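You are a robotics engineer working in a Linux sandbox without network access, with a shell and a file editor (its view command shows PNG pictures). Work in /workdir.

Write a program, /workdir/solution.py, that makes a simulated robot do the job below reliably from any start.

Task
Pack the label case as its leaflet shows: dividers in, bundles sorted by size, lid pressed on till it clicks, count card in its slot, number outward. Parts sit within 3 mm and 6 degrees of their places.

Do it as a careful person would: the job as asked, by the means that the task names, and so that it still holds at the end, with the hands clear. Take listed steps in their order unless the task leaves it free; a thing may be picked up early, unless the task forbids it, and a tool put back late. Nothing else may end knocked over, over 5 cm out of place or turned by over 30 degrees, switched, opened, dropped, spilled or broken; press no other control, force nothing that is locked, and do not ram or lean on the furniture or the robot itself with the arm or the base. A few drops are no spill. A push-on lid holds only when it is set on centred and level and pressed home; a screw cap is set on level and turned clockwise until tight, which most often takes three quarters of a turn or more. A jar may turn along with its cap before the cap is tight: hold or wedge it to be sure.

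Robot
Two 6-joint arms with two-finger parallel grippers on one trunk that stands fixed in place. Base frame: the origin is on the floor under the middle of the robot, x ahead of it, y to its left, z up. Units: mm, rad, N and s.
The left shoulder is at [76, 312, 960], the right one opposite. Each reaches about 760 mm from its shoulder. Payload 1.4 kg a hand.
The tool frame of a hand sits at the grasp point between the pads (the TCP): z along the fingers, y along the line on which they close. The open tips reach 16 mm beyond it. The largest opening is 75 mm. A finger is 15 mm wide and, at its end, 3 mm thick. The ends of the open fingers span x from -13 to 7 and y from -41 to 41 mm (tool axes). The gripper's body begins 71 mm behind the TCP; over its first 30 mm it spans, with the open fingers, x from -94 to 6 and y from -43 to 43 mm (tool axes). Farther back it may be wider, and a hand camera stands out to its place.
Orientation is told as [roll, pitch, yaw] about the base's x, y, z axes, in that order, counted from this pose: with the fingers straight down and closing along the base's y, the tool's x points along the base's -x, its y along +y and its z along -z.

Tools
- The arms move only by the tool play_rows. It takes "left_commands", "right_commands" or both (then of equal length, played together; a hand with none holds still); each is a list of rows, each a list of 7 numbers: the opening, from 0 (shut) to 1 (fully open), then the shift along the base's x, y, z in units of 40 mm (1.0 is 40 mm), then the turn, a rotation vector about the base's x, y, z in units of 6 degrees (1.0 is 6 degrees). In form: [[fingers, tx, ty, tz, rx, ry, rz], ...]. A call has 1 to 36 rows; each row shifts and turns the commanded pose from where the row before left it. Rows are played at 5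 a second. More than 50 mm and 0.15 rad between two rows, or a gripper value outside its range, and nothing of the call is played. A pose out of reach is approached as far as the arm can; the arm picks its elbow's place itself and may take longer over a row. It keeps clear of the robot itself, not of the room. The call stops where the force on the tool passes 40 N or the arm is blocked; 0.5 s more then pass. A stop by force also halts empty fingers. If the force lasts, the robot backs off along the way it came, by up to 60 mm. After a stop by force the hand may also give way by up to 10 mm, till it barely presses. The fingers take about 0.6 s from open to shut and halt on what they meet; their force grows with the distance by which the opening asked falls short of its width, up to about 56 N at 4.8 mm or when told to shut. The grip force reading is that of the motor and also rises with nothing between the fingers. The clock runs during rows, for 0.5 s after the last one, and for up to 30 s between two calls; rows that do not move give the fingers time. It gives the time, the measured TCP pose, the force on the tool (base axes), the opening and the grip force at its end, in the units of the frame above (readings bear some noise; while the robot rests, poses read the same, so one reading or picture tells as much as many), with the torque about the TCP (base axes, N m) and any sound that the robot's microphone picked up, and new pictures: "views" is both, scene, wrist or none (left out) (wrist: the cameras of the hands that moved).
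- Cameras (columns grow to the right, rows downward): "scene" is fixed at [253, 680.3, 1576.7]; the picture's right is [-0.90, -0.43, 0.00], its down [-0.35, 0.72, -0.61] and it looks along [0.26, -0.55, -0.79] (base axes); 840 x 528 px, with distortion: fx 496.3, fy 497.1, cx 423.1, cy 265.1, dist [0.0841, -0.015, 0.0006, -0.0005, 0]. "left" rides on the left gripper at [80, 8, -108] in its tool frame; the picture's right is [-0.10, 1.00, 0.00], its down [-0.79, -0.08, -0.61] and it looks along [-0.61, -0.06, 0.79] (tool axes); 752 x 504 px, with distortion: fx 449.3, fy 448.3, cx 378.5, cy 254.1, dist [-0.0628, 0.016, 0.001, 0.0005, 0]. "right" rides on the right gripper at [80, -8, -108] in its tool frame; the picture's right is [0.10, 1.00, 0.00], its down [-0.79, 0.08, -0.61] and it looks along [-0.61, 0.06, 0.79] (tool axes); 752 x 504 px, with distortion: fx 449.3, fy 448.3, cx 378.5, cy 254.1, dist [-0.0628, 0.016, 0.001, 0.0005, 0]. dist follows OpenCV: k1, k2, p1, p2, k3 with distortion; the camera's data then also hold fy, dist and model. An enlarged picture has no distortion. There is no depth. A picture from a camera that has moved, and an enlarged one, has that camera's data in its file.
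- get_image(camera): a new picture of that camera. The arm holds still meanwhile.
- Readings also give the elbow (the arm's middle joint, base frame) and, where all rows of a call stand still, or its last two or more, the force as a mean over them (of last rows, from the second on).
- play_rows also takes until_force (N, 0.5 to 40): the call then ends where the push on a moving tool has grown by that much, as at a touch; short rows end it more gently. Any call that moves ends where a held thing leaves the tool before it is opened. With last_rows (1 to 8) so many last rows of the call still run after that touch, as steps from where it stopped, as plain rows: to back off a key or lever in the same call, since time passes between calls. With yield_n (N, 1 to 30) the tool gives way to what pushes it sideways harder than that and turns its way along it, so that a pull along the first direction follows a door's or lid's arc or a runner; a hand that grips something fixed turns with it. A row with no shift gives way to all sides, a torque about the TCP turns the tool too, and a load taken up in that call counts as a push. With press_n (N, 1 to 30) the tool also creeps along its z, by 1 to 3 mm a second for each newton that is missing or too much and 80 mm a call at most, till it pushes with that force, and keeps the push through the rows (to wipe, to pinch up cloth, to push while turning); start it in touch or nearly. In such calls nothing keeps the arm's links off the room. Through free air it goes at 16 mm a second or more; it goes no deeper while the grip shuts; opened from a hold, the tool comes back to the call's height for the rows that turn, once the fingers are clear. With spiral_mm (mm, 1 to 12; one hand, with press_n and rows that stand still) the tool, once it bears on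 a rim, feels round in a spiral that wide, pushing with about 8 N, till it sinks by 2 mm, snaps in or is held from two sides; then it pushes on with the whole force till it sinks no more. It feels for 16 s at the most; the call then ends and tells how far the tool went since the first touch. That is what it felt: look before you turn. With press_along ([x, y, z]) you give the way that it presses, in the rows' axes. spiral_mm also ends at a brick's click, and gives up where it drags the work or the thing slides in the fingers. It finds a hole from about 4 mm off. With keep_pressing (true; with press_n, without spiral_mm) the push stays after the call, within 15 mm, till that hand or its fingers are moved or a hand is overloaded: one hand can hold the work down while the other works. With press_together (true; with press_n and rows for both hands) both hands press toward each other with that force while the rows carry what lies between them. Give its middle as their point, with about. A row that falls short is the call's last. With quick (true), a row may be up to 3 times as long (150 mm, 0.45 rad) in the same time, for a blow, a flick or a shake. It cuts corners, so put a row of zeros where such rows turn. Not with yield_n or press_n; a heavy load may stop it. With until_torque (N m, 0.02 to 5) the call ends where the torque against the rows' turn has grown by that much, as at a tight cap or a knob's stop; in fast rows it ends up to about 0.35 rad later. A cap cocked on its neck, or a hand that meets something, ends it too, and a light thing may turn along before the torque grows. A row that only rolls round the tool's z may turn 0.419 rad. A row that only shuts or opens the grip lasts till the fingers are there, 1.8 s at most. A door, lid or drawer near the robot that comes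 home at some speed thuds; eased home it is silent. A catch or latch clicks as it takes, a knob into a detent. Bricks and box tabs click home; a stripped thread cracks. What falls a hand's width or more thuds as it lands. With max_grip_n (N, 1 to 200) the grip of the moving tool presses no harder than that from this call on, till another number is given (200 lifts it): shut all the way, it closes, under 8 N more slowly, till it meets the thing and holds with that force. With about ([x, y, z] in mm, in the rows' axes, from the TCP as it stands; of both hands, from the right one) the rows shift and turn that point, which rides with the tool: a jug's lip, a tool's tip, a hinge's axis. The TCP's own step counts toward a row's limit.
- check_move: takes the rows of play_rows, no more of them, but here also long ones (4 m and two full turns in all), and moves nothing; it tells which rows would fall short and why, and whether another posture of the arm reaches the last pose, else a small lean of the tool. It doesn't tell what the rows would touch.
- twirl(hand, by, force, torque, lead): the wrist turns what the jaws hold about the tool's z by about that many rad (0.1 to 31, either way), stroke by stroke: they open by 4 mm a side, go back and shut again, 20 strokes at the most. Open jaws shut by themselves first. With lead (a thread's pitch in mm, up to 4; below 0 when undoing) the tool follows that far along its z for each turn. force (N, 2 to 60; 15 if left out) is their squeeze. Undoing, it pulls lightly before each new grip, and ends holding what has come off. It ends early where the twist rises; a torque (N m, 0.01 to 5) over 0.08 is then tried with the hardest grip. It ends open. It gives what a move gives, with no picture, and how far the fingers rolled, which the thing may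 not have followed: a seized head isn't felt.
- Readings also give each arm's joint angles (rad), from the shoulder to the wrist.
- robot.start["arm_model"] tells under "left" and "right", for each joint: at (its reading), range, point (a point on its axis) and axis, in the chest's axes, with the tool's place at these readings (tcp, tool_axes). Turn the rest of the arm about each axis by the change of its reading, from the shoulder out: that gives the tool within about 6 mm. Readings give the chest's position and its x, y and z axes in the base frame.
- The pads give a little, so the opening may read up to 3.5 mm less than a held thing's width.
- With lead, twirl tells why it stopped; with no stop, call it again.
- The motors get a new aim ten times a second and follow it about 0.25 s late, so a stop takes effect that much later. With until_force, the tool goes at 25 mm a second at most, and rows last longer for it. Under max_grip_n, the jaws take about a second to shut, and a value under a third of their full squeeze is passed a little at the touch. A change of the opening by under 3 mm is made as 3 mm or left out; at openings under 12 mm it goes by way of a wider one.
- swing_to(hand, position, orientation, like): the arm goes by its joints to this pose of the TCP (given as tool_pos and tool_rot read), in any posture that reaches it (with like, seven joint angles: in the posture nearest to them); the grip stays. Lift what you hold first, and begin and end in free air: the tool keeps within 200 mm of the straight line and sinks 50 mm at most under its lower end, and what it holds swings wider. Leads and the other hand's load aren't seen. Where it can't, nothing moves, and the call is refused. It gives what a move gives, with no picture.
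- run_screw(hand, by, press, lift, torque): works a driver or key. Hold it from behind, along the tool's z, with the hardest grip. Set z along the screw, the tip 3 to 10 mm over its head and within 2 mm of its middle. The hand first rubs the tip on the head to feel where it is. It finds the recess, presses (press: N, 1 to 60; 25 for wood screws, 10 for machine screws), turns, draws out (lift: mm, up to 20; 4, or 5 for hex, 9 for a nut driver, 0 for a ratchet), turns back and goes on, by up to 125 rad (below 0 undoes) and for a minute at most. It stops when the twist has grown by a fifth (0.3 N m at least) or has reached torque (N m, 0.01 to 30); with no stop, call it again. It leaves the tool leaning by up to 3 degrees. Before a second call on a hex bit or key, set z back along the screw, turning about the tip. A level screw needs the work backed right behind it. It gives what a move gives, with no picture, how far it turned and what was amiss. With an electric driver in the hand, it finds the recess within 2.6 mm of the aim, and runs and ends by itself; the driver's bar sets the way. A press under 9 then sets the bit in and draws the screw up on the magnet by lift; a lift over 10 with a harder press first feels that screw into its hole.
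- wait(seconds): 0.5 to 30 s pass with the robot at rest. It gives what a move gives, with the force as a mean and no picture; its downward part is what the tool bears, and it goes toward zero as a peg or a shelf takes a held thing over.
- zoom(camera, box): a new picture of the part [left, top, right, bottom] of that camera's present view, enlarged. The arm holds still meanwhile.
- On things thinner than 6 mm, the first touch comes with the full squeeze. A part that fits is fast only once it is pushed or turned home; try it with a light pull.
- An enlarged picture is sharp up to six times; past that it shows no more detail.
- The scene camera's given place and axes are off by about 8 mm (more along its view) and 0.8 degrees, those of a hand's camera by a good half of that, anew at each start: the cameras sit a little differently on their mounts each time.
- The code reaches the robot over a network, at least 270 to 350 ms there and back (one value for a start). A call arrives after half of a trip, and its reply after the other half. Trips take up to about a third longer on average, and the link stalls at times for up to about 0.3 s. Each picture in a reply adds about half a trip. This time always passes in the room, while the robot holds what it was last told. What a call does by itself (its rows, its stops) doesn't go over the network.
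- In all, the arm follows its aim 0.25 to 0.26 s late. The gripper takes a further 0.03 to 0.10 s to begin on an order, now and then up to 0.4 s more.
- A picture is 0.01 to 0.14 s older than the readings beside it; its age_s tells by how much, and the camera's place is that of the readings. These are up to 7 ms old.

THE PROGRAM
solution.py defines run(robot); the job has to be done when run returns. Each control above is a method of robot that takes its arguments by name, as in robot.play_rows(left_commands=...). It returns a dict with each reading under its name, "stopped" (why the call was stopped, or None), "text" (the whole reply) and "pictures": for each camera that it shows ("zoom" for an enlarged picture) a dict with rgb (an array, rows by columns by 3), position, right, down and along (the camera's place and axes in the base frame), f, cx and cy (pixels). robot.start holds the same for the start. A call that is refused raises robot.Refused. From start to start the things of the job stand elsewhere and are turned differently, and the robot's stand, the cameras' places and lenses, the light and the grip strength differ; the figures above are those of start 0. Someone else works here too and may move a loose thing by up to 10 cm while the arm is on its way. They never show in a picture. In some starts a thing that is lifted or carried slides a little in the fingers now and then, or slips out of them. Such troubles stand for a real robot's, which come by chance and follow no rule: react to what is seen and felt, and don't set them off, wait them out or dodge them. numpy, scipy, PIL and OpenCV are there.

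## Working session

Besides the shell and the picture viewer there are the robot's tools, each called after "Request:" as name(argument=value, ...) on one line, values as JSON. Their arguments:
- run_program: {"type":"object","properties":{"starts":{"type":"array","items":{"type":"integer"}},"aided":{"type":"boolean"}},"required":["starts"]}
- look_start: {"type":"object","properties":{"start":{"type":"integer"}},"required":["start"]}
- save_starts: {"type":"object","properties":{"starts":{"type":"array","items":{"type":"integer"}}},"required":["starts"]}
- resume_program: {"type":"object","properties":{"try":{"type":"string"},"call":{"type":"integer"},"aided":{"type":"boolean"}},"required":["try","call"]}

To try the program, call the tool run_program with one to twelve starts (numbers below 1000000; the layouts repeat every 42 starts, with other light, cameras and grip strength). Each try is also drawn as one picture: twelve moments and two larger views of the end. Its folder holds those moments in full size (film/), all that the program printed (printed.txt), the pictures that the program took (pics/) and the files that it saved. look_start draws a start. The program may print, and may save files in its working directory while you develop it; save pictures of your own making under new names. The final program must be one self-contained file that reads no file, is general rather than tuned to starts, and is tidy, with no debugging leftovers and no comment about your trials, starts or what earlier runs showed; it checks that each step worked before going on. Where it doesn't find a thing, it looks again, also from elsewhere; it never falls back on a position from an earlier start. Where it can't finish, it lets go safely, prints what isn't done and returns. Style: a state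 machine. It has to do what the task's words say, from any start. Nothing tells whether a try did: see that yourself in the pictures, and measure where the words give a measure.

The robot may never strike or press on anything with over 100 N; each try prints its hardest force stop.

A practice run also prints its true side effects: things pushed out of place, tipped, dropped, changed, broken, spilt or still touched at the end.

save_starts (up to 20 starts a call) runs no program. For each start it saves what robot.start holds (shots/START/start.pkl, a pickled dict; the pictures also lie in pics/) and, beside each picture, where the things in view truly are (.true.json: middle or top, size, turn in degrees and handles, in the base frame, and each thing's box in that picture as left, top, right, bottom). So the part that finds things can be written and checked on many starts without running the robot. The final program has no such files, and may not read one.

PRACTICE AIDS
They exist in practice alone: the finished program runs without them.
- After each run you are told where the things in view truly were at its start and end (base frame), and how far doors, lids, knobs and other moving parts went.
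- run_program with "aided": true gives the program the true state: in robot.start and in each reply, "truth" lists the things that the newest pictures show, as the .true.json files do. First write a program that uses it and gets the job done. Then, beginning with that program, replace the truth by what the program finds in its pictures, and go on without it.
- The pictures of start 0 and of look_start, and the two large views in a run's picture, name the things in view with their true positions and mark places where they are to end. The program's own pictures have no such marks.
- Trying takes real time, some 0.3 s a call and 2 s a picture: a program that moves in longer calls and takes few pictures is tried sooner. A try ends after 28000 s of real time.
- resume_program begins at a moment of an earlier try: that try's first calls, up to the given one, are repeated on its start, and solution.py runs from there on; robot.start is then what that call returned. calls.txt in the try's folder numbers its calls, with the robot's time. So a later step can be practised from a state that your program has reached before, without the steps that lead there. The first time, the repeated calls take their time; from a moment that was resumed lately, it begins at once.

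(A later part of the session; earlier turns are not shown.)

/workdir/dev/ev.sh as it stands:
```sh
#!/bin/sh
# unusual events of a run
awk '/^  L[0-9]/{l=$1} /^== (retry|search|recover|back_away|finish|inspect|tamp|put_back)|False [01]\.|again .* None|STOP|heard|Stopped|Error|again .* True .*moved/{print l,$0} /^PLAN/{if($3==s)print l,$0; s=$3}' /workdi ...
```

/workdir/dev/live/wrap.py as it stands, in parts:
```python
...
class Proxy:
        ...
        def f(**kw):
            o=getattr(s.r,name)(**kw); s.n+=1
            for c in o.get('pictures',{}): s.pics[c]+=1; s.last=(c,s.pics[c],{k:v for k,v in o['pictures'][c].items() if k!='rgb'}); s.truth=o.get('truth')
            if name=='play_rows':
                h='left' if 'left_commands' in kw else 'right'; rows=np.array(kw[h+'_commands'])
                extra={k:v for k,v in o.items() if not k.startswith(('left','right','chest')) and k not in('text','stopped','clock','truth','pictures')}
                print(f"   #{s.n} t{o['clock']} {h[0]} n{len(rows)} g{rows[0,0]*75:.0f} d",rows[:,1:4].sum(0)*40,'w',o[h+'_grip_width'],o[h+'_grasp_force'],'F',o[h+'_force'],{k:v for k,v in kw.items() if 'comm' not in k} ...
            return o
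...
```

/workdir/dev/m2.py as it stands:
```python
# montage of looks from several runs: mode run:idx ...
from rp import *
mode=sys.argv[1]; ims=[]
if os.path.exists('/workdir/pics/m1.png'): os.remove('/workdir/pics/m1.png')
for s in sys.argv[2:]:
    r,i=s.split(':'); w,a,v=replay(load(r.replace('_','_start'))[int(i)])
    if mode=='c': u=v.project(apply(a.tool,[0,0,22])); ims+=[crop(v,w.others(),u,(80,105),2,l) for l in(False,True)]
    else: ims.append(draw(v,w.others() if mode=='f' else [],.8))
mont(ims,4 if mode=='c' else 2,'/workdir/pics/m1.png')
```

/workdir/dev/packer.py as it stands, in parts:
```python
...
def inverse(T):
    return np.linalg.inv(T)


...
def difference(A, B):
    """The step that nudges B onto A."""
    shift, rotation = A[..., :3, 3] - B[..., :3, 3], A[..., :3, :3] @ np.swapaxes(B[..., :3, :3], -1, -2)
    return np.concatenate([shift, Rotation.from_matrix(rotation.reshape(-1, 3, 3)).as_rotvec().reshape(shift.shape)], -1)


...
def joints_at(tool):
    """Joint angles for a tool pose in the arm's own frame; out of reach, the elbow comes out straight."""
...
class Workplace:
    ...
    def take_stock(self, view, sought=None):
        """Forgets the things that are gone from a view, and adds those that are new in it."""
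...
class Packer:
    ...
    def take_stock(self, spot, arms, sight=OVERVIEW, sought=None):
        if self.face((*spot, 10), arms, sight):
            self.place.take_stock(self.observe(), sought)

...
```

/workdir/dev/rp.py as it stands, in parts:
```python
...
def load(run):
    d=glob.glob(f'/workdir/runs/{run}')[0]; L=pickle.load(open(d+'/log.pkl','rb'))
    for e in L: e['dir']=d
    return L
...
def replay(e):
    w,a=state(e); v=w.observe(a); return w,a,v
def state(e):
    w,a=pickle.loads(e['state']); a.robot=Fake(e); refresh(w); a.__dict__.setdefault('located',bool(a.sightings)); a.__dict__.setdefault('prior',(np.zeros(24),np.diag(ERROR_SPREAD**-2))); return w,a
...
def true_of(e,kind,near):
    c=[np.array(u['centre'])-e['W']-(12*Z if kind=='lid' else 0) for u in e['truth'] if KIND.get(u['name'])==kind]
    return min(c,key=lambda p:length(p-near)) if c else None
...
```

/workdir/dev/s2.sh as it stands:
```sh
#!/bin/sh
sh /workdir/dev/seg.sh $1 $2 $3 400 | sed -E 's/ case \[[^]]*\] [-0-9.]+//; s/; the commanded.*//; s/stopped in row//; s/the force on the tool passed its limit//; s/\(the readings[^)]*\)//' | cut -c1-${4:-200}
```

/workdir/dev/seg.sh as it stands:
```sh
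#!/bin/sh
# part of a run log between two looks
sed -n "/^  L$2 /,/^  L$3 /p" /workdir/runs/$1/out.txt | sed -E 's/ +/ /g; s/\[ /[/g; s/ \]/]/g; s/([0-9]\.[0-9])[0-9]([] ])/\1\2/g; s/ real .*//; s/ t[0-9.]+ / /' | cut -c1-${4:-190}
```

```bash
cd /workdir/dev; grep "again lid" ../runs/030_start324/out.txt | sed -E 's/ +/ /g' | cut -c1-170; sh s2.sh 030_start324 125 128 160; python m2.py f 030_324:9 030_324:126 030_324:127 030_324:128
```

```text
 again lid True 0.78/435 at [-127.03 0.22 12.02] [-0. 1. -0.] moved [ 0.77 -0.18 -0.18] [-0.3 0.9 -0.3] ERR [0.6 0.2 0. ]
 again lid True 0.56/338 at [-149.84 -12.9 12.1 ] [1. 1. 2.] moved [-2.79 -0.99 -0.07] [ 0.8 -0. 0.4] ERR [ 1.8 -31.9 0.1]
 again lid True 0.64/391 at [-151.74 -13.29 12.18] [1. 0. 2.] moved [-1.33 2.12 -0.05] [0.3 0.9 0.9] ERR [ -0.1 -32.3 0.2]
 again lid True 0.57/334 at [-151.48 -13.23 12.19] [ 0. -0. 1.] moved [-1.05 0.25 -0.03] [-0.3 0.6 0. ] ERR [ 0.1 -32.2 0.2]
 again lid True 0.51/247 at [-150.58 -11.59 12.21] [-0. -0. 1.] moved [ 0.21 1.5 -0. ] [-0.5 0.3 -0.1] ERR [ 1. -30.6 0.2]
 again lid True 0.68/296 at [-150.48 -12.21 12.21] [-0. 0. 1.] moved [-0.77 2.12 0. ] [-0.1 0.3 0.5] ERR [ 0.1 -31.2 0.2]
 again lid True 0.63/395 at [-150.91 -8.75 12.22] [ 1. -0. 2.] moved [-0.47 3.24 0.03] [ 0.5 -0.6 1.1] ERR [ -0.3 -27.8 0.2]
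 again lid True 0.66/314 at [-150.53 -6.35 12.23] [0. 0. 1.] moved [-0.14 1.43 0.05] [-0.2 -0.7 0.1] ERR [ 0.1 -25.4 0.2]
 again lid True 0.55/254 at [-150.83 -4.25 12.19] [-1. 1. 1.] moved [-0.25 2.19 0.02] [-0.9 -0.1 -0.6] ERR [ -0.2 -23.2 0.2]
 again lid True 0.70/294 at [-150.77 -1.61 12.22] [-0. 0. 1.] moved [-0.5 0.35 0.02] [-0.4 0. 0. ] ERR [ -0.2 -20.6 0.2]
 again lid True 0.80/394 at [-157.51 4.67 16.25] [1. 2. 3.] moved [-6.98 3.1 4.06] [0.8 1. 1.6] ERR [ -6.9 -14.3 4.2]
 L125 #407 tool [-45.8 -65.7 92.8] lag -0.9 b1.00/70 c0.90/280
 again xxxl True 0.87/89 at [-45.1 -66.2 15.9] [-0. -0. 1.] moved [-0.2 1.2 -0.0] [-0. -0. 0.] ERR [0.4 -1.3 -0.]
== choose #407
== inspect #407
 #408 r n8 g75 d [-72.3 101.0 52.5] w 74.8 0.1 F [-4.2, -1.5, -1.2] 
 L126 #409 tool [-118.1 31.5 145.9] lag -0.6 b0.65/356 c0.78/797
 again divider True 0.80/87 at [-46.9 38.0 16.9] [0. -0. 1.] moved [0. -0.2 -0.0] [0.2 -0.1 0.] ERR [0.6 0. -0.]
 again divider True 0.82/38 at [-48.7 135.3 17.] [0. -0. 0.] moved [-0.1 0.2 0.] [0. -0. -0.8] ERR [-0.1 -0.7 0.]
 again xl True 0.88/60 at [-50.2 153.9 16.] [-0. -0. 1.] moved [0.0 -1.0 0.0] [-0.1 0.1 0.1] ERR [-0.6 -0. -0.]
 again xl True 0.88/85 at [-49.4 183.0 15.9] [-0. -0. 1.] moved [-1.0 -0.7 -0.0] [-0.1 -0. 0.6] ERR [0.1 0.1 -0.]
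 again xxl True 0.74/89 at [-47.8 115.4 16.] [-0. -0. 1.] moved [0.5 0.2 0.] [-0.1 0.1 0.6] ERR [-0.3 -0.5 0.]
 again xxl True 0.97/59 at [-48.6 87.2 16.] [0. -0. 1.] moved [0.4 1.2 0.0] [-0. 0. 0.9] ERR [-0. -0.7 0.]
 again xxl True 0.89/95 at [-47.5 58.5 16.] [-0. -0. 1.] moved [0.1 -0.5 0.0] [-0.2 -0.1 -0.] ERR [0. -0.4 0.]
 again xxxl True 0.87/76 at [-47.7 18.4 16.] [0. -0. 1.] moved [-0.0 0.4 0.0] [-0. 0.1 0.1] ERR [-0.2 -0.5 0.]
 again xxxl True 0.97/62 at [-46.3 -9.4 16.0] [0. -0. 1.] moved [-0.0 0.2 0.] [-0. 0. -0.1] ERR [-0.8 -0.4 0.]
 again xxxl True 0.98/61 at [-46.7 -37.5 16.] [-0. -0. 1.] moved [0.0 0.0 0.0] [-0. -0. -0.] ERR [-0.2 -0.5 0.]
 again xxxl True 0.89/81 at [-45.3 -65.5 16.] [-0. -0. 1.] moved [0.0 -0.0 0.0] [0. 0. 0.1] ERR [0.2 -0.6 0.]
== choose #409
PLAN step 11 lid at [-147. -12. 12.] right w 56.0 gap 7.0 pack cost 1.2 grip [0. -27. 0.] skew 0 target [0. 0. 20.] [0. 0. 0.]
== approach #409
 #410 r n10 g70 d [-35.0 -43.1 -64.6] w 69.7 0.1 F [2.2, 1.8, -0.3] 
 L127 #411 tool [-151.1 -10.4 80.5] lag -0.6 b0.65/157 c0.82/515
 again lid True 0.56/338 at [-149.8 -12.9 12.1] [1. 1. 2.] moved [-2.7 -0.9 -0.0] [0.8 -0. 0.4] ERR [1.8 -31.9 0.1]
== grasp #411
 #412 r n2 g70 d [-2.2 -3.2 -7.6] w 69.7 0.0 F [4.5, 2.5, -1.0] 
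 #413 r n4 g70 d [-0.2 0.2 -22.0] w 69.7 0.1 F [-3.2, -2.8, 4.1] {'until_force': 15} STOP  4 (right hand): the force on the tool changed by as much as was asked
== back_away #413
 #414 r n4 g70 d [0.2 -0.5 29.8] w 69.7 0.1 F [0.2, -0.5, -1.3] 
== choose #414
== survey #414
 #415 r n9 g75 d [-47.5 -5.5 70.3] w 74.8 0.1 F [-4.5, -0.8, -1.1] 
 L128 #416 tool [-199.7 -19.8 167.5] lag -0.3 b0.64/325 c0.87/633
```

View /workdir/pics/m1.png

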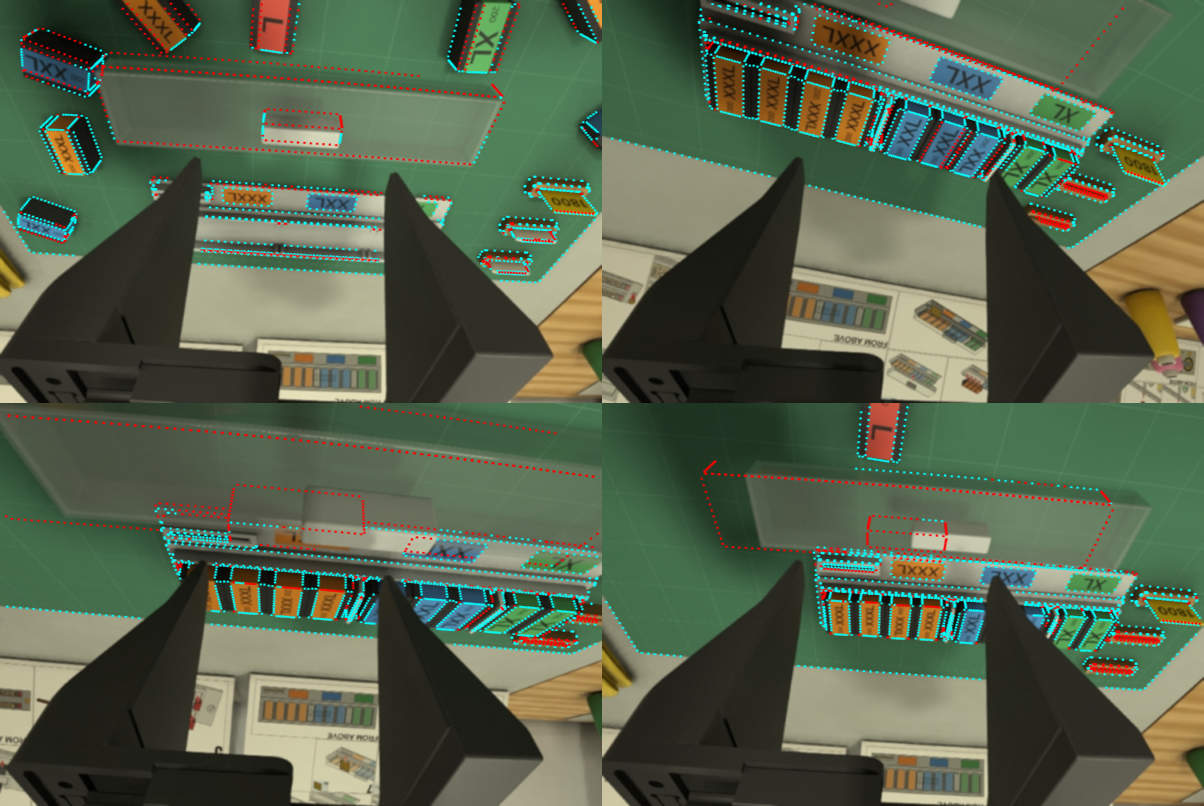

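```bash
cd /workdir/dev; cat > v5.py <<'E'
from rp import *
for s in sys.argv[1:]:
    r,i=s.split(':'); L=load(r.replace('_','_start')); e=L[int(i)]
    w,a,v=replay(e); w.things=[t for t in w.things if t.kind!='lid']; w.take_stock(v,'lid')
    print(s,e['st'],[(t.middle-true_of(e,'lid',t.middle)).round(1) for t in w.things if t.kind=='lid'])
E
python v5.py 030_324:9 030_324:128 030_324:130 030_324:134 030_324:142 030_324:145 030_324:126; sh ev.sh 030_start306 150; sh ev.sh 030_start318 150;  sh ev.sh 030_start312 150;  sh ev.sh 030_start303 150; sh ev.sh 030_start300 150
```

```text
030_324:9 slide [array([ 0.4, -1.2,  0.1])]
030_324:128 survey [array([ 0.6, -1.4,  0.2])]
030_324:130 survey [array([ 0.6, -1.3,  0.2])]
030_324:134 survey []
030_324:142 survey []
030_324:145 survey [array([ 0.2, -1. ,  0.1])]
030_324:126 inspect []
L7 == search #18 
L7 PLAN step 0 lid at [-119 48 12] left w 56 gap 7 slide cost -31 grip [0 -24 0] skew 0
L9 PLAN step 0 case at [-0 0 0] left w 3 gap 7 slide cost 3 grip [0 -42 0] skew 0
L11 PLAN step 0 divider at [-33 245 13] left w 2 gap 7 pack cost 12 grip [0 -36 0] skew 20
L21 again divider None 1.00/12 at [22 245 13 ] [0 0 90] ERR [0 0 0]
L25 PLAN step 1 divider at [-33 245 13] left w 2 gap 7 pack cost 11 grip [0 -30 0] skew 20
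L68 PLAN step 5 xxl at [-208 -224 12] left w 27 gap 7 pack cost 2 grip [0 -39 0] skew 0
L69 again xxl False 0.01/176 at [-208 -223 12] [0 -0 -40] ERR [-0 56 0 ]
L69 == search #236 
L70 PLAN step 5 xxl at [-207 -280 12] left w 27 gap 7 pack cost 4 grip [0 -48 180] skew 0
L86 PLAN step 6 xxl at [-196 256 14] left w 44 gap 7 relay cost 8 grip [0 -60 90] skew 0
L91 PLAN step 6 xxl at [-199 257 12] left w 27 gap 7 pack cost 3 grip [0 -36 180] skew 0
L145 == inspect #459 
L159 == retry #495 
L164 == retry #509 
L168 == retry #521 
L176 == retry #541 
L187 == retry #567 
L191 == retry #580 
L199 == retry #601 
L206 #622 t919 l n15 g0 d [0 0 0] w 55 52  {'press_n': 26, 'press_along': [0, 0, -1]} EXTRA {'heard': 'snap'}
L209 PLAN step 12 card at [-88 245 20] left w 2 gap 7 pack cost 4 grip [0 15 0] skew 11
L216 == retry #663 
L223 == retry #682 
L230 == retry #701 
L233 == retry #712 
L239 == inspect #744 
L240 == finish #746 
L1 again lid False 0.12/154 at [-127 -59 12 ] [0 -0 -0] ERR [0 -60 0]
L7 == search #18 
L7 PLAN step 0 divider at [-33 245 13] left w 2 gap 7 pack cost 0 grip [0 -18 180] skew 0
L32 again xl False 0.14/102 at [-203 73 12 ] [0 -0 40] ERR [6 -6 0 ]
L33 again xl False 0.23/127 at [-203 73 12 ] [0 -0 40] ERR [6 -6 0 ]
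L34 again xl False 0.12/129 at [-203 73 12 ] [0 -0 40] ERR [6 -6 0 ]
L35 again xl False 0.16/139 at [-203 73 12 ] [0 -0 40] ERR [6 -6 0 ]
L35 == search #116 
L36 PLAN step 3 xl at [-209 80 12] left w 27 gap 7 pack cost 0 grip [0 0 0] skew 0
L70 PLAN step 6 xxl at [-178 226 12] left w 27 gap 7 pack cost 2 grip [0 -15 0] skew 0
L102 == back_away #316 
L102 #318 t527 r n18 g75 d [-54 -15 86 ] w 75 0  STOP  6 (right hand): the arm was blocked (arm near the robot's body); the commanded pose is now the 
L102 == back_away #318 
L103 again xxxl False 0.29/116 at [-264 24 9] [2 23 -176] ERR [0 0 -0]
L103 again xxxl False 0.42/104 at [-255 127 11] [0 -0 113] ERR [0 0 -0 ]
L103 == search #321 
L105 == search #326 
L105 PLAN step 9 xxxl at [-255 127 12] right w 27 gap 7 pack cost 2 grip [0 -6 0] skew 6
L106 == back_away #334 
L107 again xxxl False 0.29/105 at [-255 127 12] [0 -0 114] ERR [0 0 0 ]
L107 again xxxl False 0.33/78 at [-264 24 8] [2 24 -176] ERR [0 0 -1 ]
L107 == search #337 
L108 == search #340 
L108 PLAN step 9 xxxl at [-255 128 12] right w 27 gap 7 pack cost 2 grip [0 -33 0] skew 0
L122 PLAN step 10 xxxl at [-171 -232 12] right w 27 gap 7 pack cost 1 grip [0 0 180] skew 0
L132 == inspect #415 
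L138 #440 t757 l n15 g0 d [0 0 0] w 55 53  {'press_n': 26, 'press_along': [0, 0, -1]} EXTRA {'heard': 'snap', 'stops so far': 1}
L147 PLAN step 12 card at [-49 -116 20] right w 2 gap 3 pack cost 4 grip [0 -24 0] skew 6
L148 PLAN step 12 card at [-49 -117 24] right w 2 gap 7 pack cost 0 grip [0 0 0] skew 0
L157 == inspect #505 
L158 == finish #507 
L7 == search #18 
L16 == search #40 
L16 PLAN step 0 divider at [-33 245 13] left w 2 gap 7 pack cost 0 grip [0 -9 0] skew 0
L37 == search #115 
L51 PLAN step 3 xl at [-137 196 12] left w 44 gap 7 relay cost 11 grip [180 30 90] skew 0
L56 again xl False 0.22/74 at [-209 99 13 ] [-90 0 0] ERR [0 8 -0]
L57 PLAN step 3 xl at [-210 91 14] left w 44 gap 7 relay cost 6 grip [0 -60 90] skew 0
L62 PLAN step 3 xl at [-209 100 12] left w 27 gap 7 pack cost 1 grip [0 0 180] skew 0
L116 PLAN step 9 xxxl at [-200 -186 12] right w 27 gap 7 pack cost 1 grip [0 -3 0] skew 0
L131 PLAN step 10 xxxl at [-200 -186 12] right w 27 gap 7 pack cost 1 grip [0 0 180] skew 0
L142 == inspect #434 
L149 #460 t844 l n15 g0 d [0 0 0] w 55 51  {'press_n': 26, 'press_along': [0, 0, -1]} EXTRA {'heard': 'snap'}
L155 == inspect #487 
L156 == finish #489 
L7 == search #18 
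L7 PLAN step 0 divider at [-33 245 13] left w 2 gap 7 pack cost 1 grip [0 -21 0] skew 0
L92 #282 t468 r n3 g0 d [1 -3 16] w 5 0  STOP  3 (right hand): the held thing left the tool; the commanded pose is now the measured one EXTRA {'stoppe
L92 == recover #282 
L92 #283 t468 r n4 g0 d [0 -6 29] w 0 41  STOP  1 (right hand): the held thing left the tool; the commanded pose is now the measured one EXTRA {'stopp
L92 == search #283 
L93 again lid False 0.13/271 at [-122 55 12 ] [-0 -0 7] ERR [5 63 0]
L93 == search #286 
L93 PLAN step 10 xxxl at [-227 172 12] right w 27 gap 7 pack cost 4 grip [0 -18 0] skew 11
L103 == inspect #316 
L115 == retry #349 
L121 #369 t607 l n15 g0 d [0 0 0] w 55 51  {'press_n': 26, 'press_along': [0, 0, -1]} EXTRA {'heard': 'snap'}
L129 == inspect #402 
L130 == finish #404 
L7 again cloth False 0.06/100 at [-104 42 41] [79 1 125] moved [0 0 0] [0 0 0] 
L8 again cloth False 0.00/102 at [149 310 3 ] [90 -0 101] moved [0 0 0] [0 0 0] 
L9 again cloth False 0.00/87 at [6 378 3] [97 -1 9] moved [0 0 0] [0 0 0] 
L10 again cloth False 0.04/92 at [-92 161 13 ] [97 -0 9] moved [0 0 0] [0 0 0] 
L10 == search #24 
L10 PLAN step 0 divider at [-33 245 13] left w 2 gap 7 pack cost 1 grip [0 -24 180] skew 0
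L18 PLAN step 0 divider at [0 -27 17] left w 2 gap 7 pack cost 1 grip [0 -27 0] skew 0
L40 PLAN step 3 xl at [-272 117 7] left w 27 gap 7 pack cost 1 grip [0 -12 0] skew 0
L65 == retry #204 
L65 == put_back #205 
L69 PLAN step 5 xxl at [-169 252 12] left w 27 gap 7 pack cost 2 grip [0 -30 0] skew 0
L135 == inspect #402 
L139 again lid False 0.16/346 at [-127 0 12] [0 0 0] ERR [-29 -54 0]
L139 == search #411 
L140 PLAN step 11 lid at [-98 55 12] left w 56 gap 7 pack cost 1 grip [0 -24 180] skew 0
L146 #438 t670 l n15 g0 d [0 0 0] w 55 54  {'press_n': 26, 'press_along': [0, 0, -1]} EXTRA {'heard': 'snap'}
L149 PLAN step 12 card at [-88 245 20] left w 2 gap 7 pack cost 0 grip [0 -9 180] skew 0
L158 == inspect #497 
L159 == finish #499 
```

```bash
cd /workdir/dev; sh s2.sh 030_start306 147 206 250 | grep -E '^ L|retry' | sed -E 's/ #[0-9]+ tool \[[^]]*\]//; s/ h[0-9.]+\/[0-9]+ h/ h/; s/slide \[([^]]*)\]/s[\1]/' | cut -c1-170 | head -48
```

```text
 L147 lag -0.2 b0.89/103 c0.74/491
 L148 lag 0.4 b0.98/95 c0.74/112 h0.66/283 off [-2.4 -1.0 32.6] [-0.0 0.3 0.3] s[1.6 -0.2 0.2] -0.0 ERR [-1.9 -0.6 -0.2]
 L149 lag -0.2 b1.00/88 c0.76/148 h0.69/268 off [-2.0 -1.5 27.0] [-0.0 0.2 0.1] s[1.7 -0.2 0.2] -0.1 ERR [-1.8 -0.3 0.3]
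 L150 lag -0.3 b1.00/88 c0.74/139 h0.72/269 off [-0.5 -0.2 27.5] [0.2 0.3 0.6] s[1.3 -0.0 0.4] 0.1 ERR [-1.1 -0.1 -0.3]
 L151 lag -1.6 b1.00/88 c0.77/169 h0.70/269 off [-0.7 0.9 25.0] [-0.2 0.4 -0.5] s[0.9 -0.1 0.7] 0.3 ERR [-0.6 0.1 0.3]
 L152 lag -1.0 b1.00/90 c0.77/147 h0.68/266 off [-3.4 1.5 27.6] [-0.5 5.9 -0.7] s[3.0 -0.3 -1.6] 5.9 ERR [-3.9 -1.2 0.8]
 L153 lag -1.9 b1.00/88 c0.78/142 h0.67/359 off [-0.8 0.4 24.9] [-0.0 0.5 -0.3] s[3.0 -0.4 -1.5] 6.0 ERR [-3.1 -1.5 0.1]
 L154 lag 1.5 b0.98/86 c0.82/238 h0.69/340 off [-1.6 0.3 17.5] [0.0 0.2 0.0] s[3.2 -0.4 -1.8] 6.3 ERR [-3.1 -1.6 -0.3]
 L155 lag -0.3 b1.00/82 c0.83/284 h0.62/265 off [-1.7 0.3 14.7] [-0.0 -0.4 -0.1] s[3.0 -0.4 -1.6] 5.9 ERR [-3.3 -1.8 -0.]
 L156 lag 0.4 b0.99/82 c0.84/264 h0.59/270 off [-1.1 -0.4 15.4] [0.1 0.1 -0.3] s[3.2 -0.4 -1.7] 6.0 ERR [-3.4 -1.1 -0.4]
 L157 lag 0.3 b1.00/82 c0.84/265 h0.56/269 off [-1.1 -0.3 15.1] [0.1 0.2 -0.3] s[3.2 -0.4 -1.7] 6.1 ERR [-3.1 -0.6 0.4]
 L158 lag -0.9 b1.00/82 c0.81/284 h0.68/310 off [-1.2 -0.2 13.3] [-0.2 -0.1 -0.2] s[3.2 -0.4 -1.8] 6.0 ERR [-3.3 -0.9 0.5]
 L159 lag 5.0 b1.00/79 c0.84/270 h0.62/274 off [0.9 -2.1 12.0] [-0.1 -0.7 -0.2] s[3.0 -0.3 -2.0] 6.0 ERR [-1.5 -0.6 0.3]
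== retry #495
 L160 lag 1.1 b0.94/88 c0.87/70 h0.61/355 off [-1.4 -1.1 32.4] [-0.0 0.0 0.0] s[3.2 -0.4 -2.2] 6.1 ERR [-2.3 -0.2 0.6]
 L161 lag 1.2 b1.00/89 c0.86/85 h0.51/358 off [0.1 0.6 29.7] [0.3 -0.0 0.5] s[3.2 -0.2 -2.2] 6.0 ERR [-2.1 -0.3 -0.1]
 L162 lag 0.5 b1.00/82 c0.82/284 h0.55/264 off [-2.6 1.1 15.5] [0.0 0.0 0.3] s[3.3 -0.2 -2.3] 6.2 ERR [-1.5 -0. 0.7]
 L163 lag 0.3 b1.00/82 c0.83/276 h0.50/266 off [-1.5 0.7 15.3] [0.0 -0.1 0.0] s[3.2 -0.2 -2.2] 6.0 ERR [-1.5 -0.6 0.6]
 L164 lag 4.7 b1.00/79 c0.83/272 h0.63/284 off [0.8 -0.1 12.2] [-0.1 -1.0 -0.2] s[3.0 -0.3 -2.2] 6.0 ERR [-2.1 -0.5 0.4]
== retry #509
 L165 lag 0.8 b0.98/87 c0.90/73 h0.59/269 off [-0.8 0.6 31.3] [-0.1 0.6 0.0] s[3.3 -0.3 -1.6] 6.6 ERR [-2.2 -0.9 -0.4]
 L166 lag -0.6 b0.98/90 c0.77/111 h0.66/265 off [-0.3 1.2 27.7] [-0.2 -0. 0.2] s[2.7 -0.3 -1.8] 6.3 ERR [-1.6 -0.9 0.9]
 L167 lag 0.4 b1.00/80 c0.84/245 h0.64/261 off [0.6 0.7 15.4] [-0.2 -0.7 -0.2] s[3.2 -0.4 -2.0] 5.8 ERR [-2.1 -1.7 -0.3]
 L168 lag 4.5 b0.97/75 c0.84/273 h0.64/280 off [1.1 -3.3 12.0] [-0.2 -0.4 -0.4] s[3.1 -0.4 -2.8] 5.9 ERR [-2.8 -1.2 1.2]
== retry #521
 L169 lag 1.0 b0.94/85 c0.83/72 h0.75/408 off [-1.0 -0.6 32.3] [0.0 0.0 -0.1] s[3.1 -0.4 -2.2] 5.9 ERR [-2.2 -0.4 0.6]
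 L170 lag 1.2 b1.00/85 c0.78/99 h0.78/263 off [0.3 -0.1 29.4] [0.0 0.4 -0.0] s[2.3 -0.2 -1.6] 6.2 ERR [-0.9 -0.5 0.7]
 L171 lag -0.4 b1.00/81 c0.83/281 h0.62/260 off [-1.8 0.4 14.7] [0.0 0.0 -0.2] s[3.2 -0.4 -2.4] 5.9 ERR [-2.4 -0.5 0.9]
 L172 lag 0.2 b0.99/80 c0.84/258 h0.60/262 off [0.1 -0.4 14.7] [-0.1 -0.1 -0.5] s[3.3 -0.5 -2.5] 5.9 ERR [-2.8 -0.8 -0.]
 L173 lag 0.0 b1.00/81 c0.85/269 h0.66/258 off [0.1 -0.0 14.4] [0.1 -0.3 -0.3] s[2.8 -0.3 -2.3] 5.7 ERR [-1.9 -1.5 0.6]
 L174 lag -0.2 b1.00/81 c0.85/259 h0.55/261 off [0.3 -0.4 14.8] [0.7 -0.0 0.9] s[3.0 -0.1 -2.1] 6.1 ERR [-1.9 -1.2 0.]
 L175 lag -2.3 b0.95/81 c0.88/304 h0.56/229 off [-2.9 -2.6 11.8] [-0.4 -0.0 -0.5] s[2.5 -0.3 -2.0] 5.6 ERR [-1.4 -0.4 1.]
 L176 lag 4.6 b1.00/75 c0.84/265 h0.62/265 off [1.3 -3.5 11.6] [-0.2 -0.4 0.6] s[3.2 -0.3 -2.5] 6.0 ERR [-1.7 -0.1 0.8]
== retry #541
 L177 lag 1.2 b0.98/88 c0.92/75 h0.76/433 off [-1.3 0.8 31.8] [-0.6 0.5 -0.9] s[3.1 -0.4 -1.8] 6.3 ERR [-1.5 -0.7 0.1]
 L178 lag 0.4 b0.98/93 c0.84/86 h0.51/268 off [0.6 3. 29.0] [0.9 0.1 1.3] s[3.3 -0.2 -2.4] 6.3 ERR [-3.2 -1.6 0.2]
 L179 lag -1.7 b0.94/87 c0.84/139 h0.70/282 off [-1.6 -0.4 25.6] [0.1 0.2 -0.5] s[3.0 -0.1 -2.2] 6.3 ERR [-2. -0.5 0.8]
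 L180 lag -1.2 b0.97/86 c0.83/134 h0.70/263 off [-1.6 -0.9 25.5] [-0.5 0.2 -0.3] s[3.2 -0.3 -2.0] 6.3 ERR [-1.8 -0.7 -0.2]
 L181 lag 0.4 b0.99/87 c0.82/89 h0.47/357 off [1.1 1.5 29.6] [0.3 -1.1 -0.1] s[2.4 -0.2 -2.0] 5.4 ERR [-1.7 -0.8 0.8]
 L182 lag 1.1 b1.00/81 c0.83/272 h0.61/260 off [-1.7 0.3 16.4] [-0.0 0.1 -0.2] s[2.7 -0.2 -2.2] 5.7 ERR [-2.2 -0.8 0.6]
 L183 lag 0.2 b1.00/81 c0.85/278 h0.61/264 off [-2.1 0.0 14.7] [-0.4 0.3 -0.0] s[3.3 -0.4 -2.3] 5.9 ERR [-2.2 -0.6 -0.]
 L184 lag -1.4 b1.00/83 c0.81/296 h0.68/250 off [-1.2 1.7 13.0] [0.0 0.1 1.0] s[3.1 -0.3 -2.4] 6.1 ERR [-2.4 -1.2 0.2]
 L185 lag 0.1 b0.99/80 c0.80/268 h0.53/264 off [-0.4 0.6 15.2] [0.2 -0.3 -0.8] s[2.7 -0.3 -2.3] 5.8 ERR [-1.5 0.2 0.5]
 L186 lag 1.0 b1.00/81 c0.84/252 h0.58/293 off [-0.3 0.9 16.2] [-0.1 -0.2 0.4] s[3.3 -0.4 -2.8] 5.9 ERR [-1.6 -0.9 0.4]
 L187 lag 4.2 b1.00/75 c0.82/272 h0.57/312 off [1.4 -1.4 11.6] [-0.2 -0.3 -0.6] s[3.1 -0.3 -2.6] 6.1 ERR [-1.5 -0.1 0.9]
== retry #567
 L188 lag 1.2 b1.00/89 c0.88/64 h0.75/423 off [-0.1 1.7 32.4] [0.5 0.3 0.3] s[2.8 -0.1 -2.1] 6.3 ERR [-2.2 -0.4 0.7]
 L189 lag 0.5 b1.00/87 c0.78/102 h0.51/267 off [-0.3 1.4 28.6] [0.4 0.1 -0.0] s[3.0 -0.1 -2.2] 6.3 ERR [-2. -1.2 0.9]
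```

```bash
cd /workdir/dev; sh s2.sh 030_start300 13 18 250 | sed -E 's/ #[0-9]+ tool \[[^]]*\]//; s/ h[0-9.]+\/[0-9]+ h/ h/; s/slide \[([^]]*)\]/s[\1]/' | cut -c1-170
```

```text
 L13 lag 0.9 b0.97/59 c0.97/719 h0.47/68 off [-1.5 -1.5 19.8] [-0.5 0.1 -0.5] s[0.3 -0.2 0.5] -0.1 ERR [0.7 1.3 -0.2]
 #37 l n1 g0 d [0.3 0.7 -2.2] w 1.8 53.8 F [-5.5, 3.3, 0.6] 
 L14 lag 0.1 b0.98/57 c0.98/706 h0.27/71 off [-0.2 -0.2 17.1] [-0.1 0.1 -0.1] s[0.0 0.0 0.3] -0.1 ERR [1.1 1.3 0.1]
 #39 l n1 g0 d [0. -0.2 -3.2] w 1.8 53.8 F [-4.8, 2.1, -0.1] 
 #40 l n1 g0 d [-0.0 0.0 -3.1] w 1.8 53.8 F [5.2, -3.3, 4.8] 
 #41 l n1 g0 d [-0.0 0.0 -3.2] w 1.8 53.7 F [-5.3, 3.7, 3.8] 
 #42 l n15 g0 d [-0. -0. 0.] w 1.8 54.4 F [-4.9, 2.6, -1.3] 
 #43 l n1 g0 d [-0.0 0.0 -3.4] w 1.8 54.2 F [-0.2, -0.3, 0.8] 
 #44 l n1 g0 d [-0.0 0.0 -3.3] w 1.8 53.9 F [4.8, -3.2, 0.3] 
 L15 lag -0.0 b0.98/53 c0.98/748 h0.29/42 off [-0.0 -3.3 -0.0] [-0.2 0.0 0.2] s[0.3 -0.7 0.4] -0.1 ERR [0.5 0.5 -0.]
== release #45
 #46 l n2 g13 d [0. 0. 0.] w 12.8 0.1 F [3.6, -2.0, -0.7] 
 #47 l n3 g13 d [-1.0 -0.3 12.7] w 12.8 0.2 F [2.8, -1.9, -1.0] 
 #48 l n2 g13 d [0.4 -0.2 33.4] w 12.8 0.2 F [-6.3, 3.8, 0.0] 
== verify #48
 #49 l n12 g75 d [-11.9 41.6 7.7] w 75.0 0.1 F [6.3, -2.6, -1.0] 
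 L16 lag -2.4 b1.00/86 c0.90/668
 again divider True 0.91/47 at [0.1 -27.4 16.9] [-0. 0. -0.] moved [0.5 -6.5 -0.0] [-0. 0.1 -0.6] ERR [0.7 -1.4 -0.]
 #51 l n13 g75 d [-24.1 -47.0 0.7] w 75.0 0.1 F [1.6, -0.5, 0.7] 
 L17 lag -0.8 b1.00/69 c0.95/818
 again divider True 0.83/90 at [0.3 -26.9 16.9] [-0. 0. -1.] moved [0.0 0.9 -0.] [-0.2 -0.1 -0.8] ERR [0.9 -0.9 -0.]
 #53 l n6 g75 d [7.1 11.5 2.1] w 75.0 0.1 F [-3.7, 2.4, 0.5] 
 L18 lag 0.7 b1.00/70 c0.94/751
```

```bash
cd /workdir/dev; grep -A12 '^== inspect' ../runs/030_start306/out.txt | grep again | head -3 | sed 's/.*ERR/ERR/'; python m2.py f 030_306:157 030_306:159 030_306:206 030_300:14; sh s2.sh 030_start306 200 234 250 | grep -E '^ L|retry|PLAN' | sed -E 's/ #[0-9]+ tool \[[^]]*\]//; s/ h[0-9.]+\/[0-9]+ h/ h/; s/slide \[([^]]*)\]/s[\1]/' | cut -c1-170
```

```text
ERR [ 0.3 -0.6  0. ]
ERR [-0.  0. -0.]
ERR [-0.1 -0.1  0. ]
 L200 lag 1.2 b0.99/84 c0.85/66 h0.73/282 off [1.1 0.3 31.8] [-0.3 -4.4 -0.5] s[1.8 -0.3 -1.0] 1.9 ERR [1. -0.4 0.1]
 L201 lag 1.5 b0.98/90 c0.80/90 h0.68/269 off [1.0 0.6 30.4] [0.4 -0.1 0.1] s[1.9 -0.2 -1.0] 2.0 ERR [0.6 -0. 0.7]
 L202 lag -0.1 b0.94/67 c0.82/288 h0.69/277 off [-1.2 0.6 13.9] [-0.0 0.2 -0.2] s[2.0 -0.2 -1.3] 2.2 ERR [-0.9 -0.2 0.2]
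 L203 lag 0.7 b0.97/70 c0.81/261 h0.56/312 off [1.0 1.5 15.5] [0.0 -0.3 0.4] s[1.8 -0.2 -1.2] 1.9 ERR [-1.1 -1. 0.8]
 L204 lag -0.1 b0.96/70 c0.85/275 h0.55/328 off [-0.0 0.9 14.9] [0.1 0.0 0.3] s[1.9 -0.2 -1.1] 2.1 ERR [-1.3 -0.7 0.1]
 L205 lag -0.6 b0.96/67 c0.84/295 h0.70/269 off [-1.1 0.3 13.9] [0.2 0.2 0.1] s[2. -0.2 -1.2] 2.1 ERR [-1.4 -1.1 0.1]
 L206 lag 4.2 b1.00/57 c0.88/339 h0.64/267 off [1.1 -0.8 1.8] [-0.6 -1.3 -0.9] s[1.0 -0.2 -0.6] 1.6 ERR [1.7 -0.7 0.]
 L207 lag -2.9 b0.76/93 c0.75/57
PLAN step 12 lid at [-52. 25. 20.] left w 56.0 gap 7.0 slide cost 6.1 grip [0. -39. 0.] skew 0 target [-120. 30. 20.] [0. 0. -10.]
 L208 lag -0.2 b0.96/68 c1.00/9
 L209 lag 0.8 b0.66/323 c0.82/369
PLAN step 12 card at [-88. 245. 20.] left w 2.0 gap 7.0 pack cost 4.1 grip [0. 15. 0.] skew 11 target [-51. -116. 24.] [0. 0. 90.]
 L210 lag 2.1 b0.58/634 c0.41/75 b0.56/634 c0.41/75 b0.57/634 c1.00/75
 L211 lag 1.2 b1.00/87 c0.94/139 h1.00/33 off [12.8 -5.3 43.6] [-2.7 -2.3 -1.] s[0.0 0.0 0.2] -0.1 ERR [4.4 -2. -1.3]
 L212 lag 1.7 b1.00/69 c0.77/142 h0.59/32 off [7.4 1.7 18.0] [-0.1 -0.5 -0.1] s[-0.0 0.0 0.1] -0.1 ERR [5.3 -3.1 -1.]
 L213 lag 0.1 b1.00/65 c0.81/153 h0.71/31 off [-0.7 1.6 15.1] [-0.0 -0.0 0.0] s[-0.2 0.0 0.0] -0.1 ERR [4.9 -2.4 -0.9]
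 L214 lag 0.6 b1.00/65 c0.90/161 h0.50/32 off [-4.1 1.8 15.7] [-0. -0.0 0.0] s[-0.3 0.1 0.0] -0.1 ERR [4.4 -2.7 -1.2]
 L215 lag 1.6 b1.00/66 c0.98/164 h1.00/33 off [-0.7 -0.3 17.2] [-0.0 -0.1 0.1] s[-0. 0.0 0.2] -0.1 ERR [4.9 -2.7 -0.8]
 L216 lag 4.9 b1.00/60 c0.76/143 h0.88/32 off [-0.1 -3.6 9.3] [-1.1 0.1 -0.0] s[0.0 0.0 0.2] -0.1 ERR [4.3 -2.5 -0.7]
== retry #663
 L217 lag -0.0 b1.00/78 c0.94/130 h0.97/33 off [-0.3 0.7 30.6] [-0.1 0.0 0.2] s[0.0 0.0 0.2] -0.1 ERR [4.3 -2.8 -1.4]
 L218 lag 2.1 b1.00/67 c0.80/137 h0.53/32 off [5.7 -1.0 18.4] [-0.1 0. 0.1] s[-0.0 0. 0.2] -0.1 ERR [4.6 -3.6 -0.6]
 L219 lag -0.4 b1.00/63 c0.64/152 h0.62/34 off [-0.6 0.1 13.6] [-0.1 0.0 -0.1] s[-0.2 0.0 0.1] -0.1 ERR [4.6 -3.6 -1.4]
 L220 lag 0.2 b1.00/64 c0.64/135 h0.46/28 off [0.8 -0.4 15.4] [0.2 -0.0 -0.3] s[-0.3 0.1 0.0] -0.1 ERR [4.5 -2.7 -0.5]
 L221 lag -0.6 b1.00/64 c0.68/168 h0.79/34 off [-5.8 0.5 13.9] [0.2 0.0 0.0] s[-0.3 0.1 0.0] -0.1 ERR [4.7 -2.2 -1.1]
 L222 lag 1.3 b1.00/68 c0.74/140 h1.00/33 off [-1.3 -2.2 17.3] [0.1 -0.1 0.3] s[0.0 0.0 0.2] -0.1 ERR [5.3 -2.2 -0.7]
 L223 lag 4.9 b1.00/58 c0.74/151 h0.84/31 off [-0.2 -4.4 8.8] [-1.3 0.2 -0.3] s[0.0 0.0 0.2] -0.1 ERR [4. -2.5 -1.1]
== retry #682
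 L224 lag -0.4 b1.00/76 c0.94/132 h0.94/33 off [-0.2 0.6 30.9] [-0.1 -0.0 -0.0] s[0.1 0.0 0.2] -0.1 ERR [4.5 -2.6 -1.1]
 L225 lag 1.7 b1.00/68 c0.79/136 h0.97/33 off [4.9 0.3 18.0] [-0.1 -0.0 -0.1] s[0. 0.0 0.2] -0.1 ERR [5.1 -1.5 -0.9]
 L226 lag -0.5 b1.00/65 c0.78/159 h0.66/29 off [-0.1 4.2 13.1] [0.3 -0.1 -0.2] s[-0.3 0.1 0.0] -0.1 ERR [5. -2.5 -0.9]
 L227 lag 0.2 b1.00/66 c0.81/135 h0.81/32 off [2.4 2.3 15.3] [0.2 -0.1 0.3] s[-0.1 0.0 0.1] -0.1 ERR [4.4 -3. -0.7]
 L228 lag -0.8 b1.00/64 c0.93/161 h0.66/29 off [-4.2 3.7 13.7] [0.3 -0.1 0.1] s[-0.3 0.1 0.0] -0.1 ERR [4.3 -2.6 -1.3]
 L229 lag 1.5 b1.00/67 c0.76/142 h1.00/33 off [4.3 0.5 17.6] [0.2 -0.1 0.4] s[-0.0 0.0 0.2] -0.1 ERR [5.3 -2.5 -0.4]
 L230 lag 5.6 b1.00/58 c0.85/175 h0.56/25 off [-4.2 1.2 9.0] [-0.9 0.6 -0.2] s[-0.3 0.2 0.0] -0.1 ERR [4.1 -2.5 -1.9]
== retry #701
 L231 lag 2.1 b1.00/80 c0.77/128 h0.50/32 off [5.0 -0.8 34.6] [-0.2 -0.2 0.3] s[-0.0 -0.0 0.1] -0.1 ERR [5. -3.6 -1.3]
 L232 lag 1.2 b1.00/66 c0.78/139 h0.72/32 off [1.7 0.6 16.7] [0.0 0.3 -0.1] s[-0.1 0.0 0.1] -0.1 ERR [4.8 -2.6 -1.3]
 L233 lag 6.0 b1.00/60 c0.95/160 h0.60/25 off [-3.0 -0.1 8.9] [-1.1 0.2 -0.2] s[-0.2 0.2 0.0] -0.1 ERR [4.3 -2.2 -2.1]
== retry #712
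 L234 lag 1.8 b1.00/81 c0.96/144 h0.84/32 off [-0.6 0.2 33.8] [-0.0 -0.2 0.1] s[-0. -0.0 0.2] -0.1 ERR [4.2 -3.3 -1.1]
```

View /workdir/pics/m1.png

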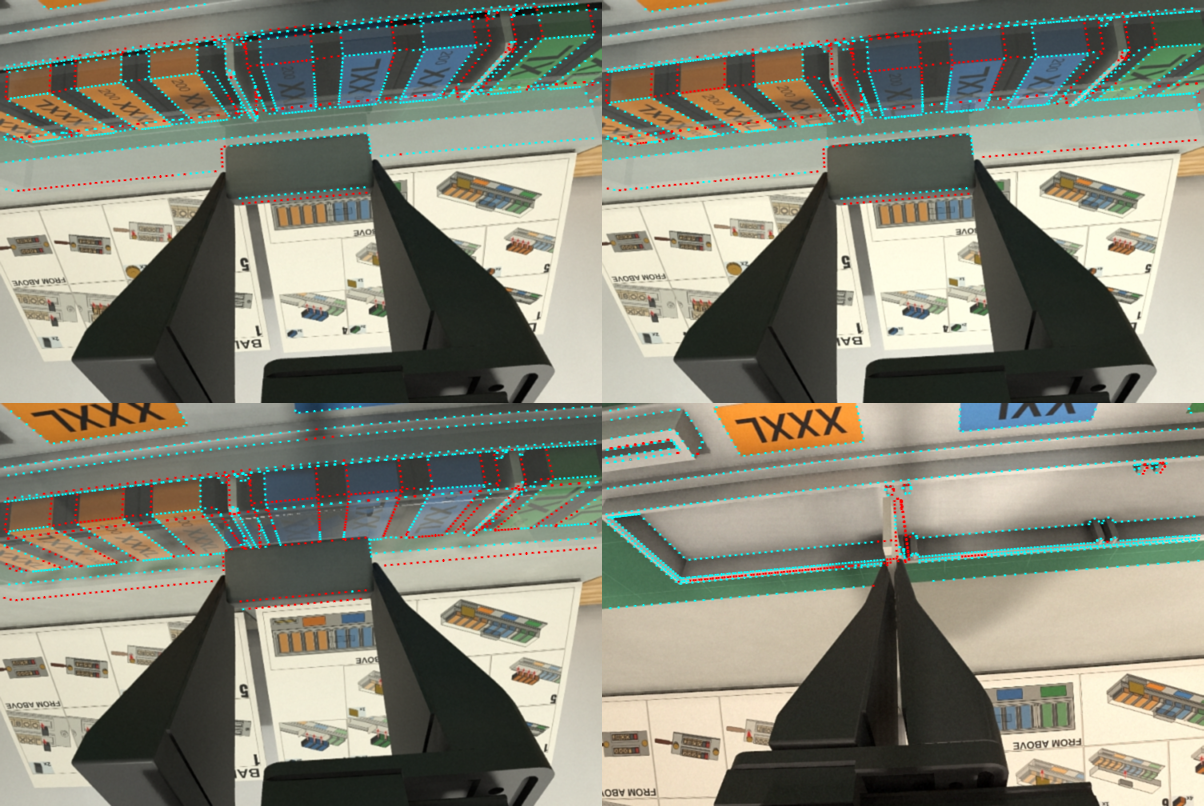

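```bash
cd /workdir/dev; sh s2.sh 030_start306 148 156 250 | grep -E '^ L' | grep -oE 'h[0-9.]+/[0-9]+ h[0-9.]+/[0-9]+' | tr '\n' ';'; echo;  sh s2.sh 030_start300 11 24 250 | grep -E '^ L' | grep -oE 'h[0-9.]+/[0-9]+ h[0-9.]+/[0-9]+|ERR.*' | tr '\n' ';'; echo; cat > v6.py <<'E'
from rp import *
np.set_printoptions(precision=1,suppress=True,linewidth=200)
L=load('030_start306')
for i in range(211,231):
    w,a=state(L[i]); c=joints_at(inverse(a.foot)@a.command); print(i,(c*1000).round(),'lag',((a.joints-c)*1000).round(),a.lag[:3])
for r in ('030_start300','030_start306','030_start324','030_start299','030_start304'):
    w,a=state([e for e in load(r) if e['st']=='insert'][0]); 
    print(r,a.side,[ (difference(f.pose,a.mount_fits[0].pose)[:3].round(1),round(f.share,2)) for f in a.mount_fits[1:]])
E
python v6.py;  python m2.py c 030_300:12 030_300:14 030_300:21 030_300:28
```

```text
h0.56/274 h0.66/283;h0.64/273 h0.69/268;h0.37/273 h0.72/269;h0.43/270 h0.70/269;h0.28/276 h0.68/266;h0.63/271 h0.67/359;h0.69/354 h0.69/340;h0.60/264 h0.62/265;h0.57/268 h0.59/270;
h0.20/64 h0.26/69;ERR [0.9 3.2 -0.9];h0.32/65 h0.47/68;ERR [0.7 1.3 -0.2];h0.21/63 h0.27/71;ERR [1.1 1.3 0.1];h0.28/40 h0.29/42;ERR [0.5 0.5 -0.];h0.81/68 h0.91/68;ERR [1.2 -0.8 0.];h0.57/68 h0.71/69;ERR [0.8 -0.9 0.1];h0.77/43 h0.79/43;ERR [0.7 -1.1 0.3];
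211 [ -449.  1151.   735.  1214.   305. -1936.] lag [-0.  0.  0.  0. -0.  0.] [0. 0. 0.]
212 [ -460.  1155.   819.  1176.   274. -1964.] lag [ 1. -6.  6. -3. -1.  4.] [0.3 0.5 1.4]
213 [ -467.  1119.   893.  1140.   274. -1972.] lag [ 0. -4.  8. -5. -0. -3.] [-0.   0.2  0. ]
214 [ -467.  1124.   882.  1146.   273. -1975.] lag [ 1. -5.  9. -6.  1.  1.] [0.1 0.6 0.5]
215 [ -465.  1149.   832.  1170.   274. -1973.] lag [ 0. -7.  9. -4. -0. -1.] [-0.2  0.3  1.3]
216 [ -463.  1166.   846.  1142.   274. -1969.] lag [ 1. -3. -4.  0. 22.  1.] [ 0.4 -3.2  4.7]
217 [ -462.  1136.   796.  1221.   275. -1969.] lag [ 0.  1. -0. -2.  2. -0.] [ 0.2 -0.3 -0.4]
218 [ -465.  1158.   813.  1182.   275. -1970.] lag [ 1. -1. -5.  6.  3. -1.] [0.5 0.  2.1]
219 [ -470.  1126.   882.  1144.   275. -1975.] lag [ 1.  3. -2.  1.  2. -1.] [ 0.3  0.3 -0.8]
220 [ -471.  1129.   872.  1152.   273. -1978.] lag [ 0.  2. -5.  3. -3.  4.] [0.4 0.3 0. ]
221 [ -471.  1119.   893.  1138.   273. -1982.] lag [-0.  3. -4.  4. -2.  0.] [-0.2  0.1 -0.5]
222 [ -467.  1149.   831.  1170.   273. -1979.] lag [-0. -7.  9. -4. -2. -4.] [-0.1  0.3  1. ]
223 [ -464.  1168.   842.  1142.   274. -1972.] lag [  1.  -0. -10.   5.  25.   8.] [-0.2 -3.5  4.8]
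224 [ -462.  1134.   797.  1220.   275. -1969.] lag [ 2. -0.  3. -4.  2.  5.] [ 0.3  0.5 -0.5]
225 [ -459.  1149.   831.  1172.   274. -1965.] lag [ 2. -3.  0.  1.  2.  2.] [0.4 0.4 1.5]
226 [ -460.  1121.   893.  1138.   272. -1968.] lag [-0.  5. -7.  3. -2.  3.] [ 0.2  0.  -0.9]
227 [ -463.  1127.   877.  1148.   273. -1973.] lag [-0.  1. -2. -0. -3. -2.] [ 0.5  0.1 -0.1]
228 [ -465.  1119.   894.  1140.   273. -1972.] lag [-1.  2. -2.  1. -3. -4.] [ 0.2  0.2 -0.8]
229 [ -463.  1149.   831.  1173.   274. -1973.] lag [-0. -9. 11. -5. -4. -3.] [-0.   0.6  1.3]
230 [ -462.  1134.   910.  1109.   274. -1970.] lag [  2.  -0. -14.  13.  21.   4.] [ 0.1 -2.3  5.4]
030_start300 left []
030_start306 left [(array([-1.3,  1.6, -3.6]), 0.87), (array([-1.3,  1.4, -2.9]), 0.7)]
030_start324 left [(array([ 3.3, -5.4, -4.2]), 0.68), (array([ 3.3, -5.5, -3.9]), 0.69)]
030_start299 left [(array([-0.1,  5.1, -2.3]), 0.9), (array([-0.2,  4.9, -2.3]), 0.6), (array([-0.2,  5. , -2.3]), 0.74)]
030_start304 left [(array([1. , 2.1, 3.2]), 0.78)]
```

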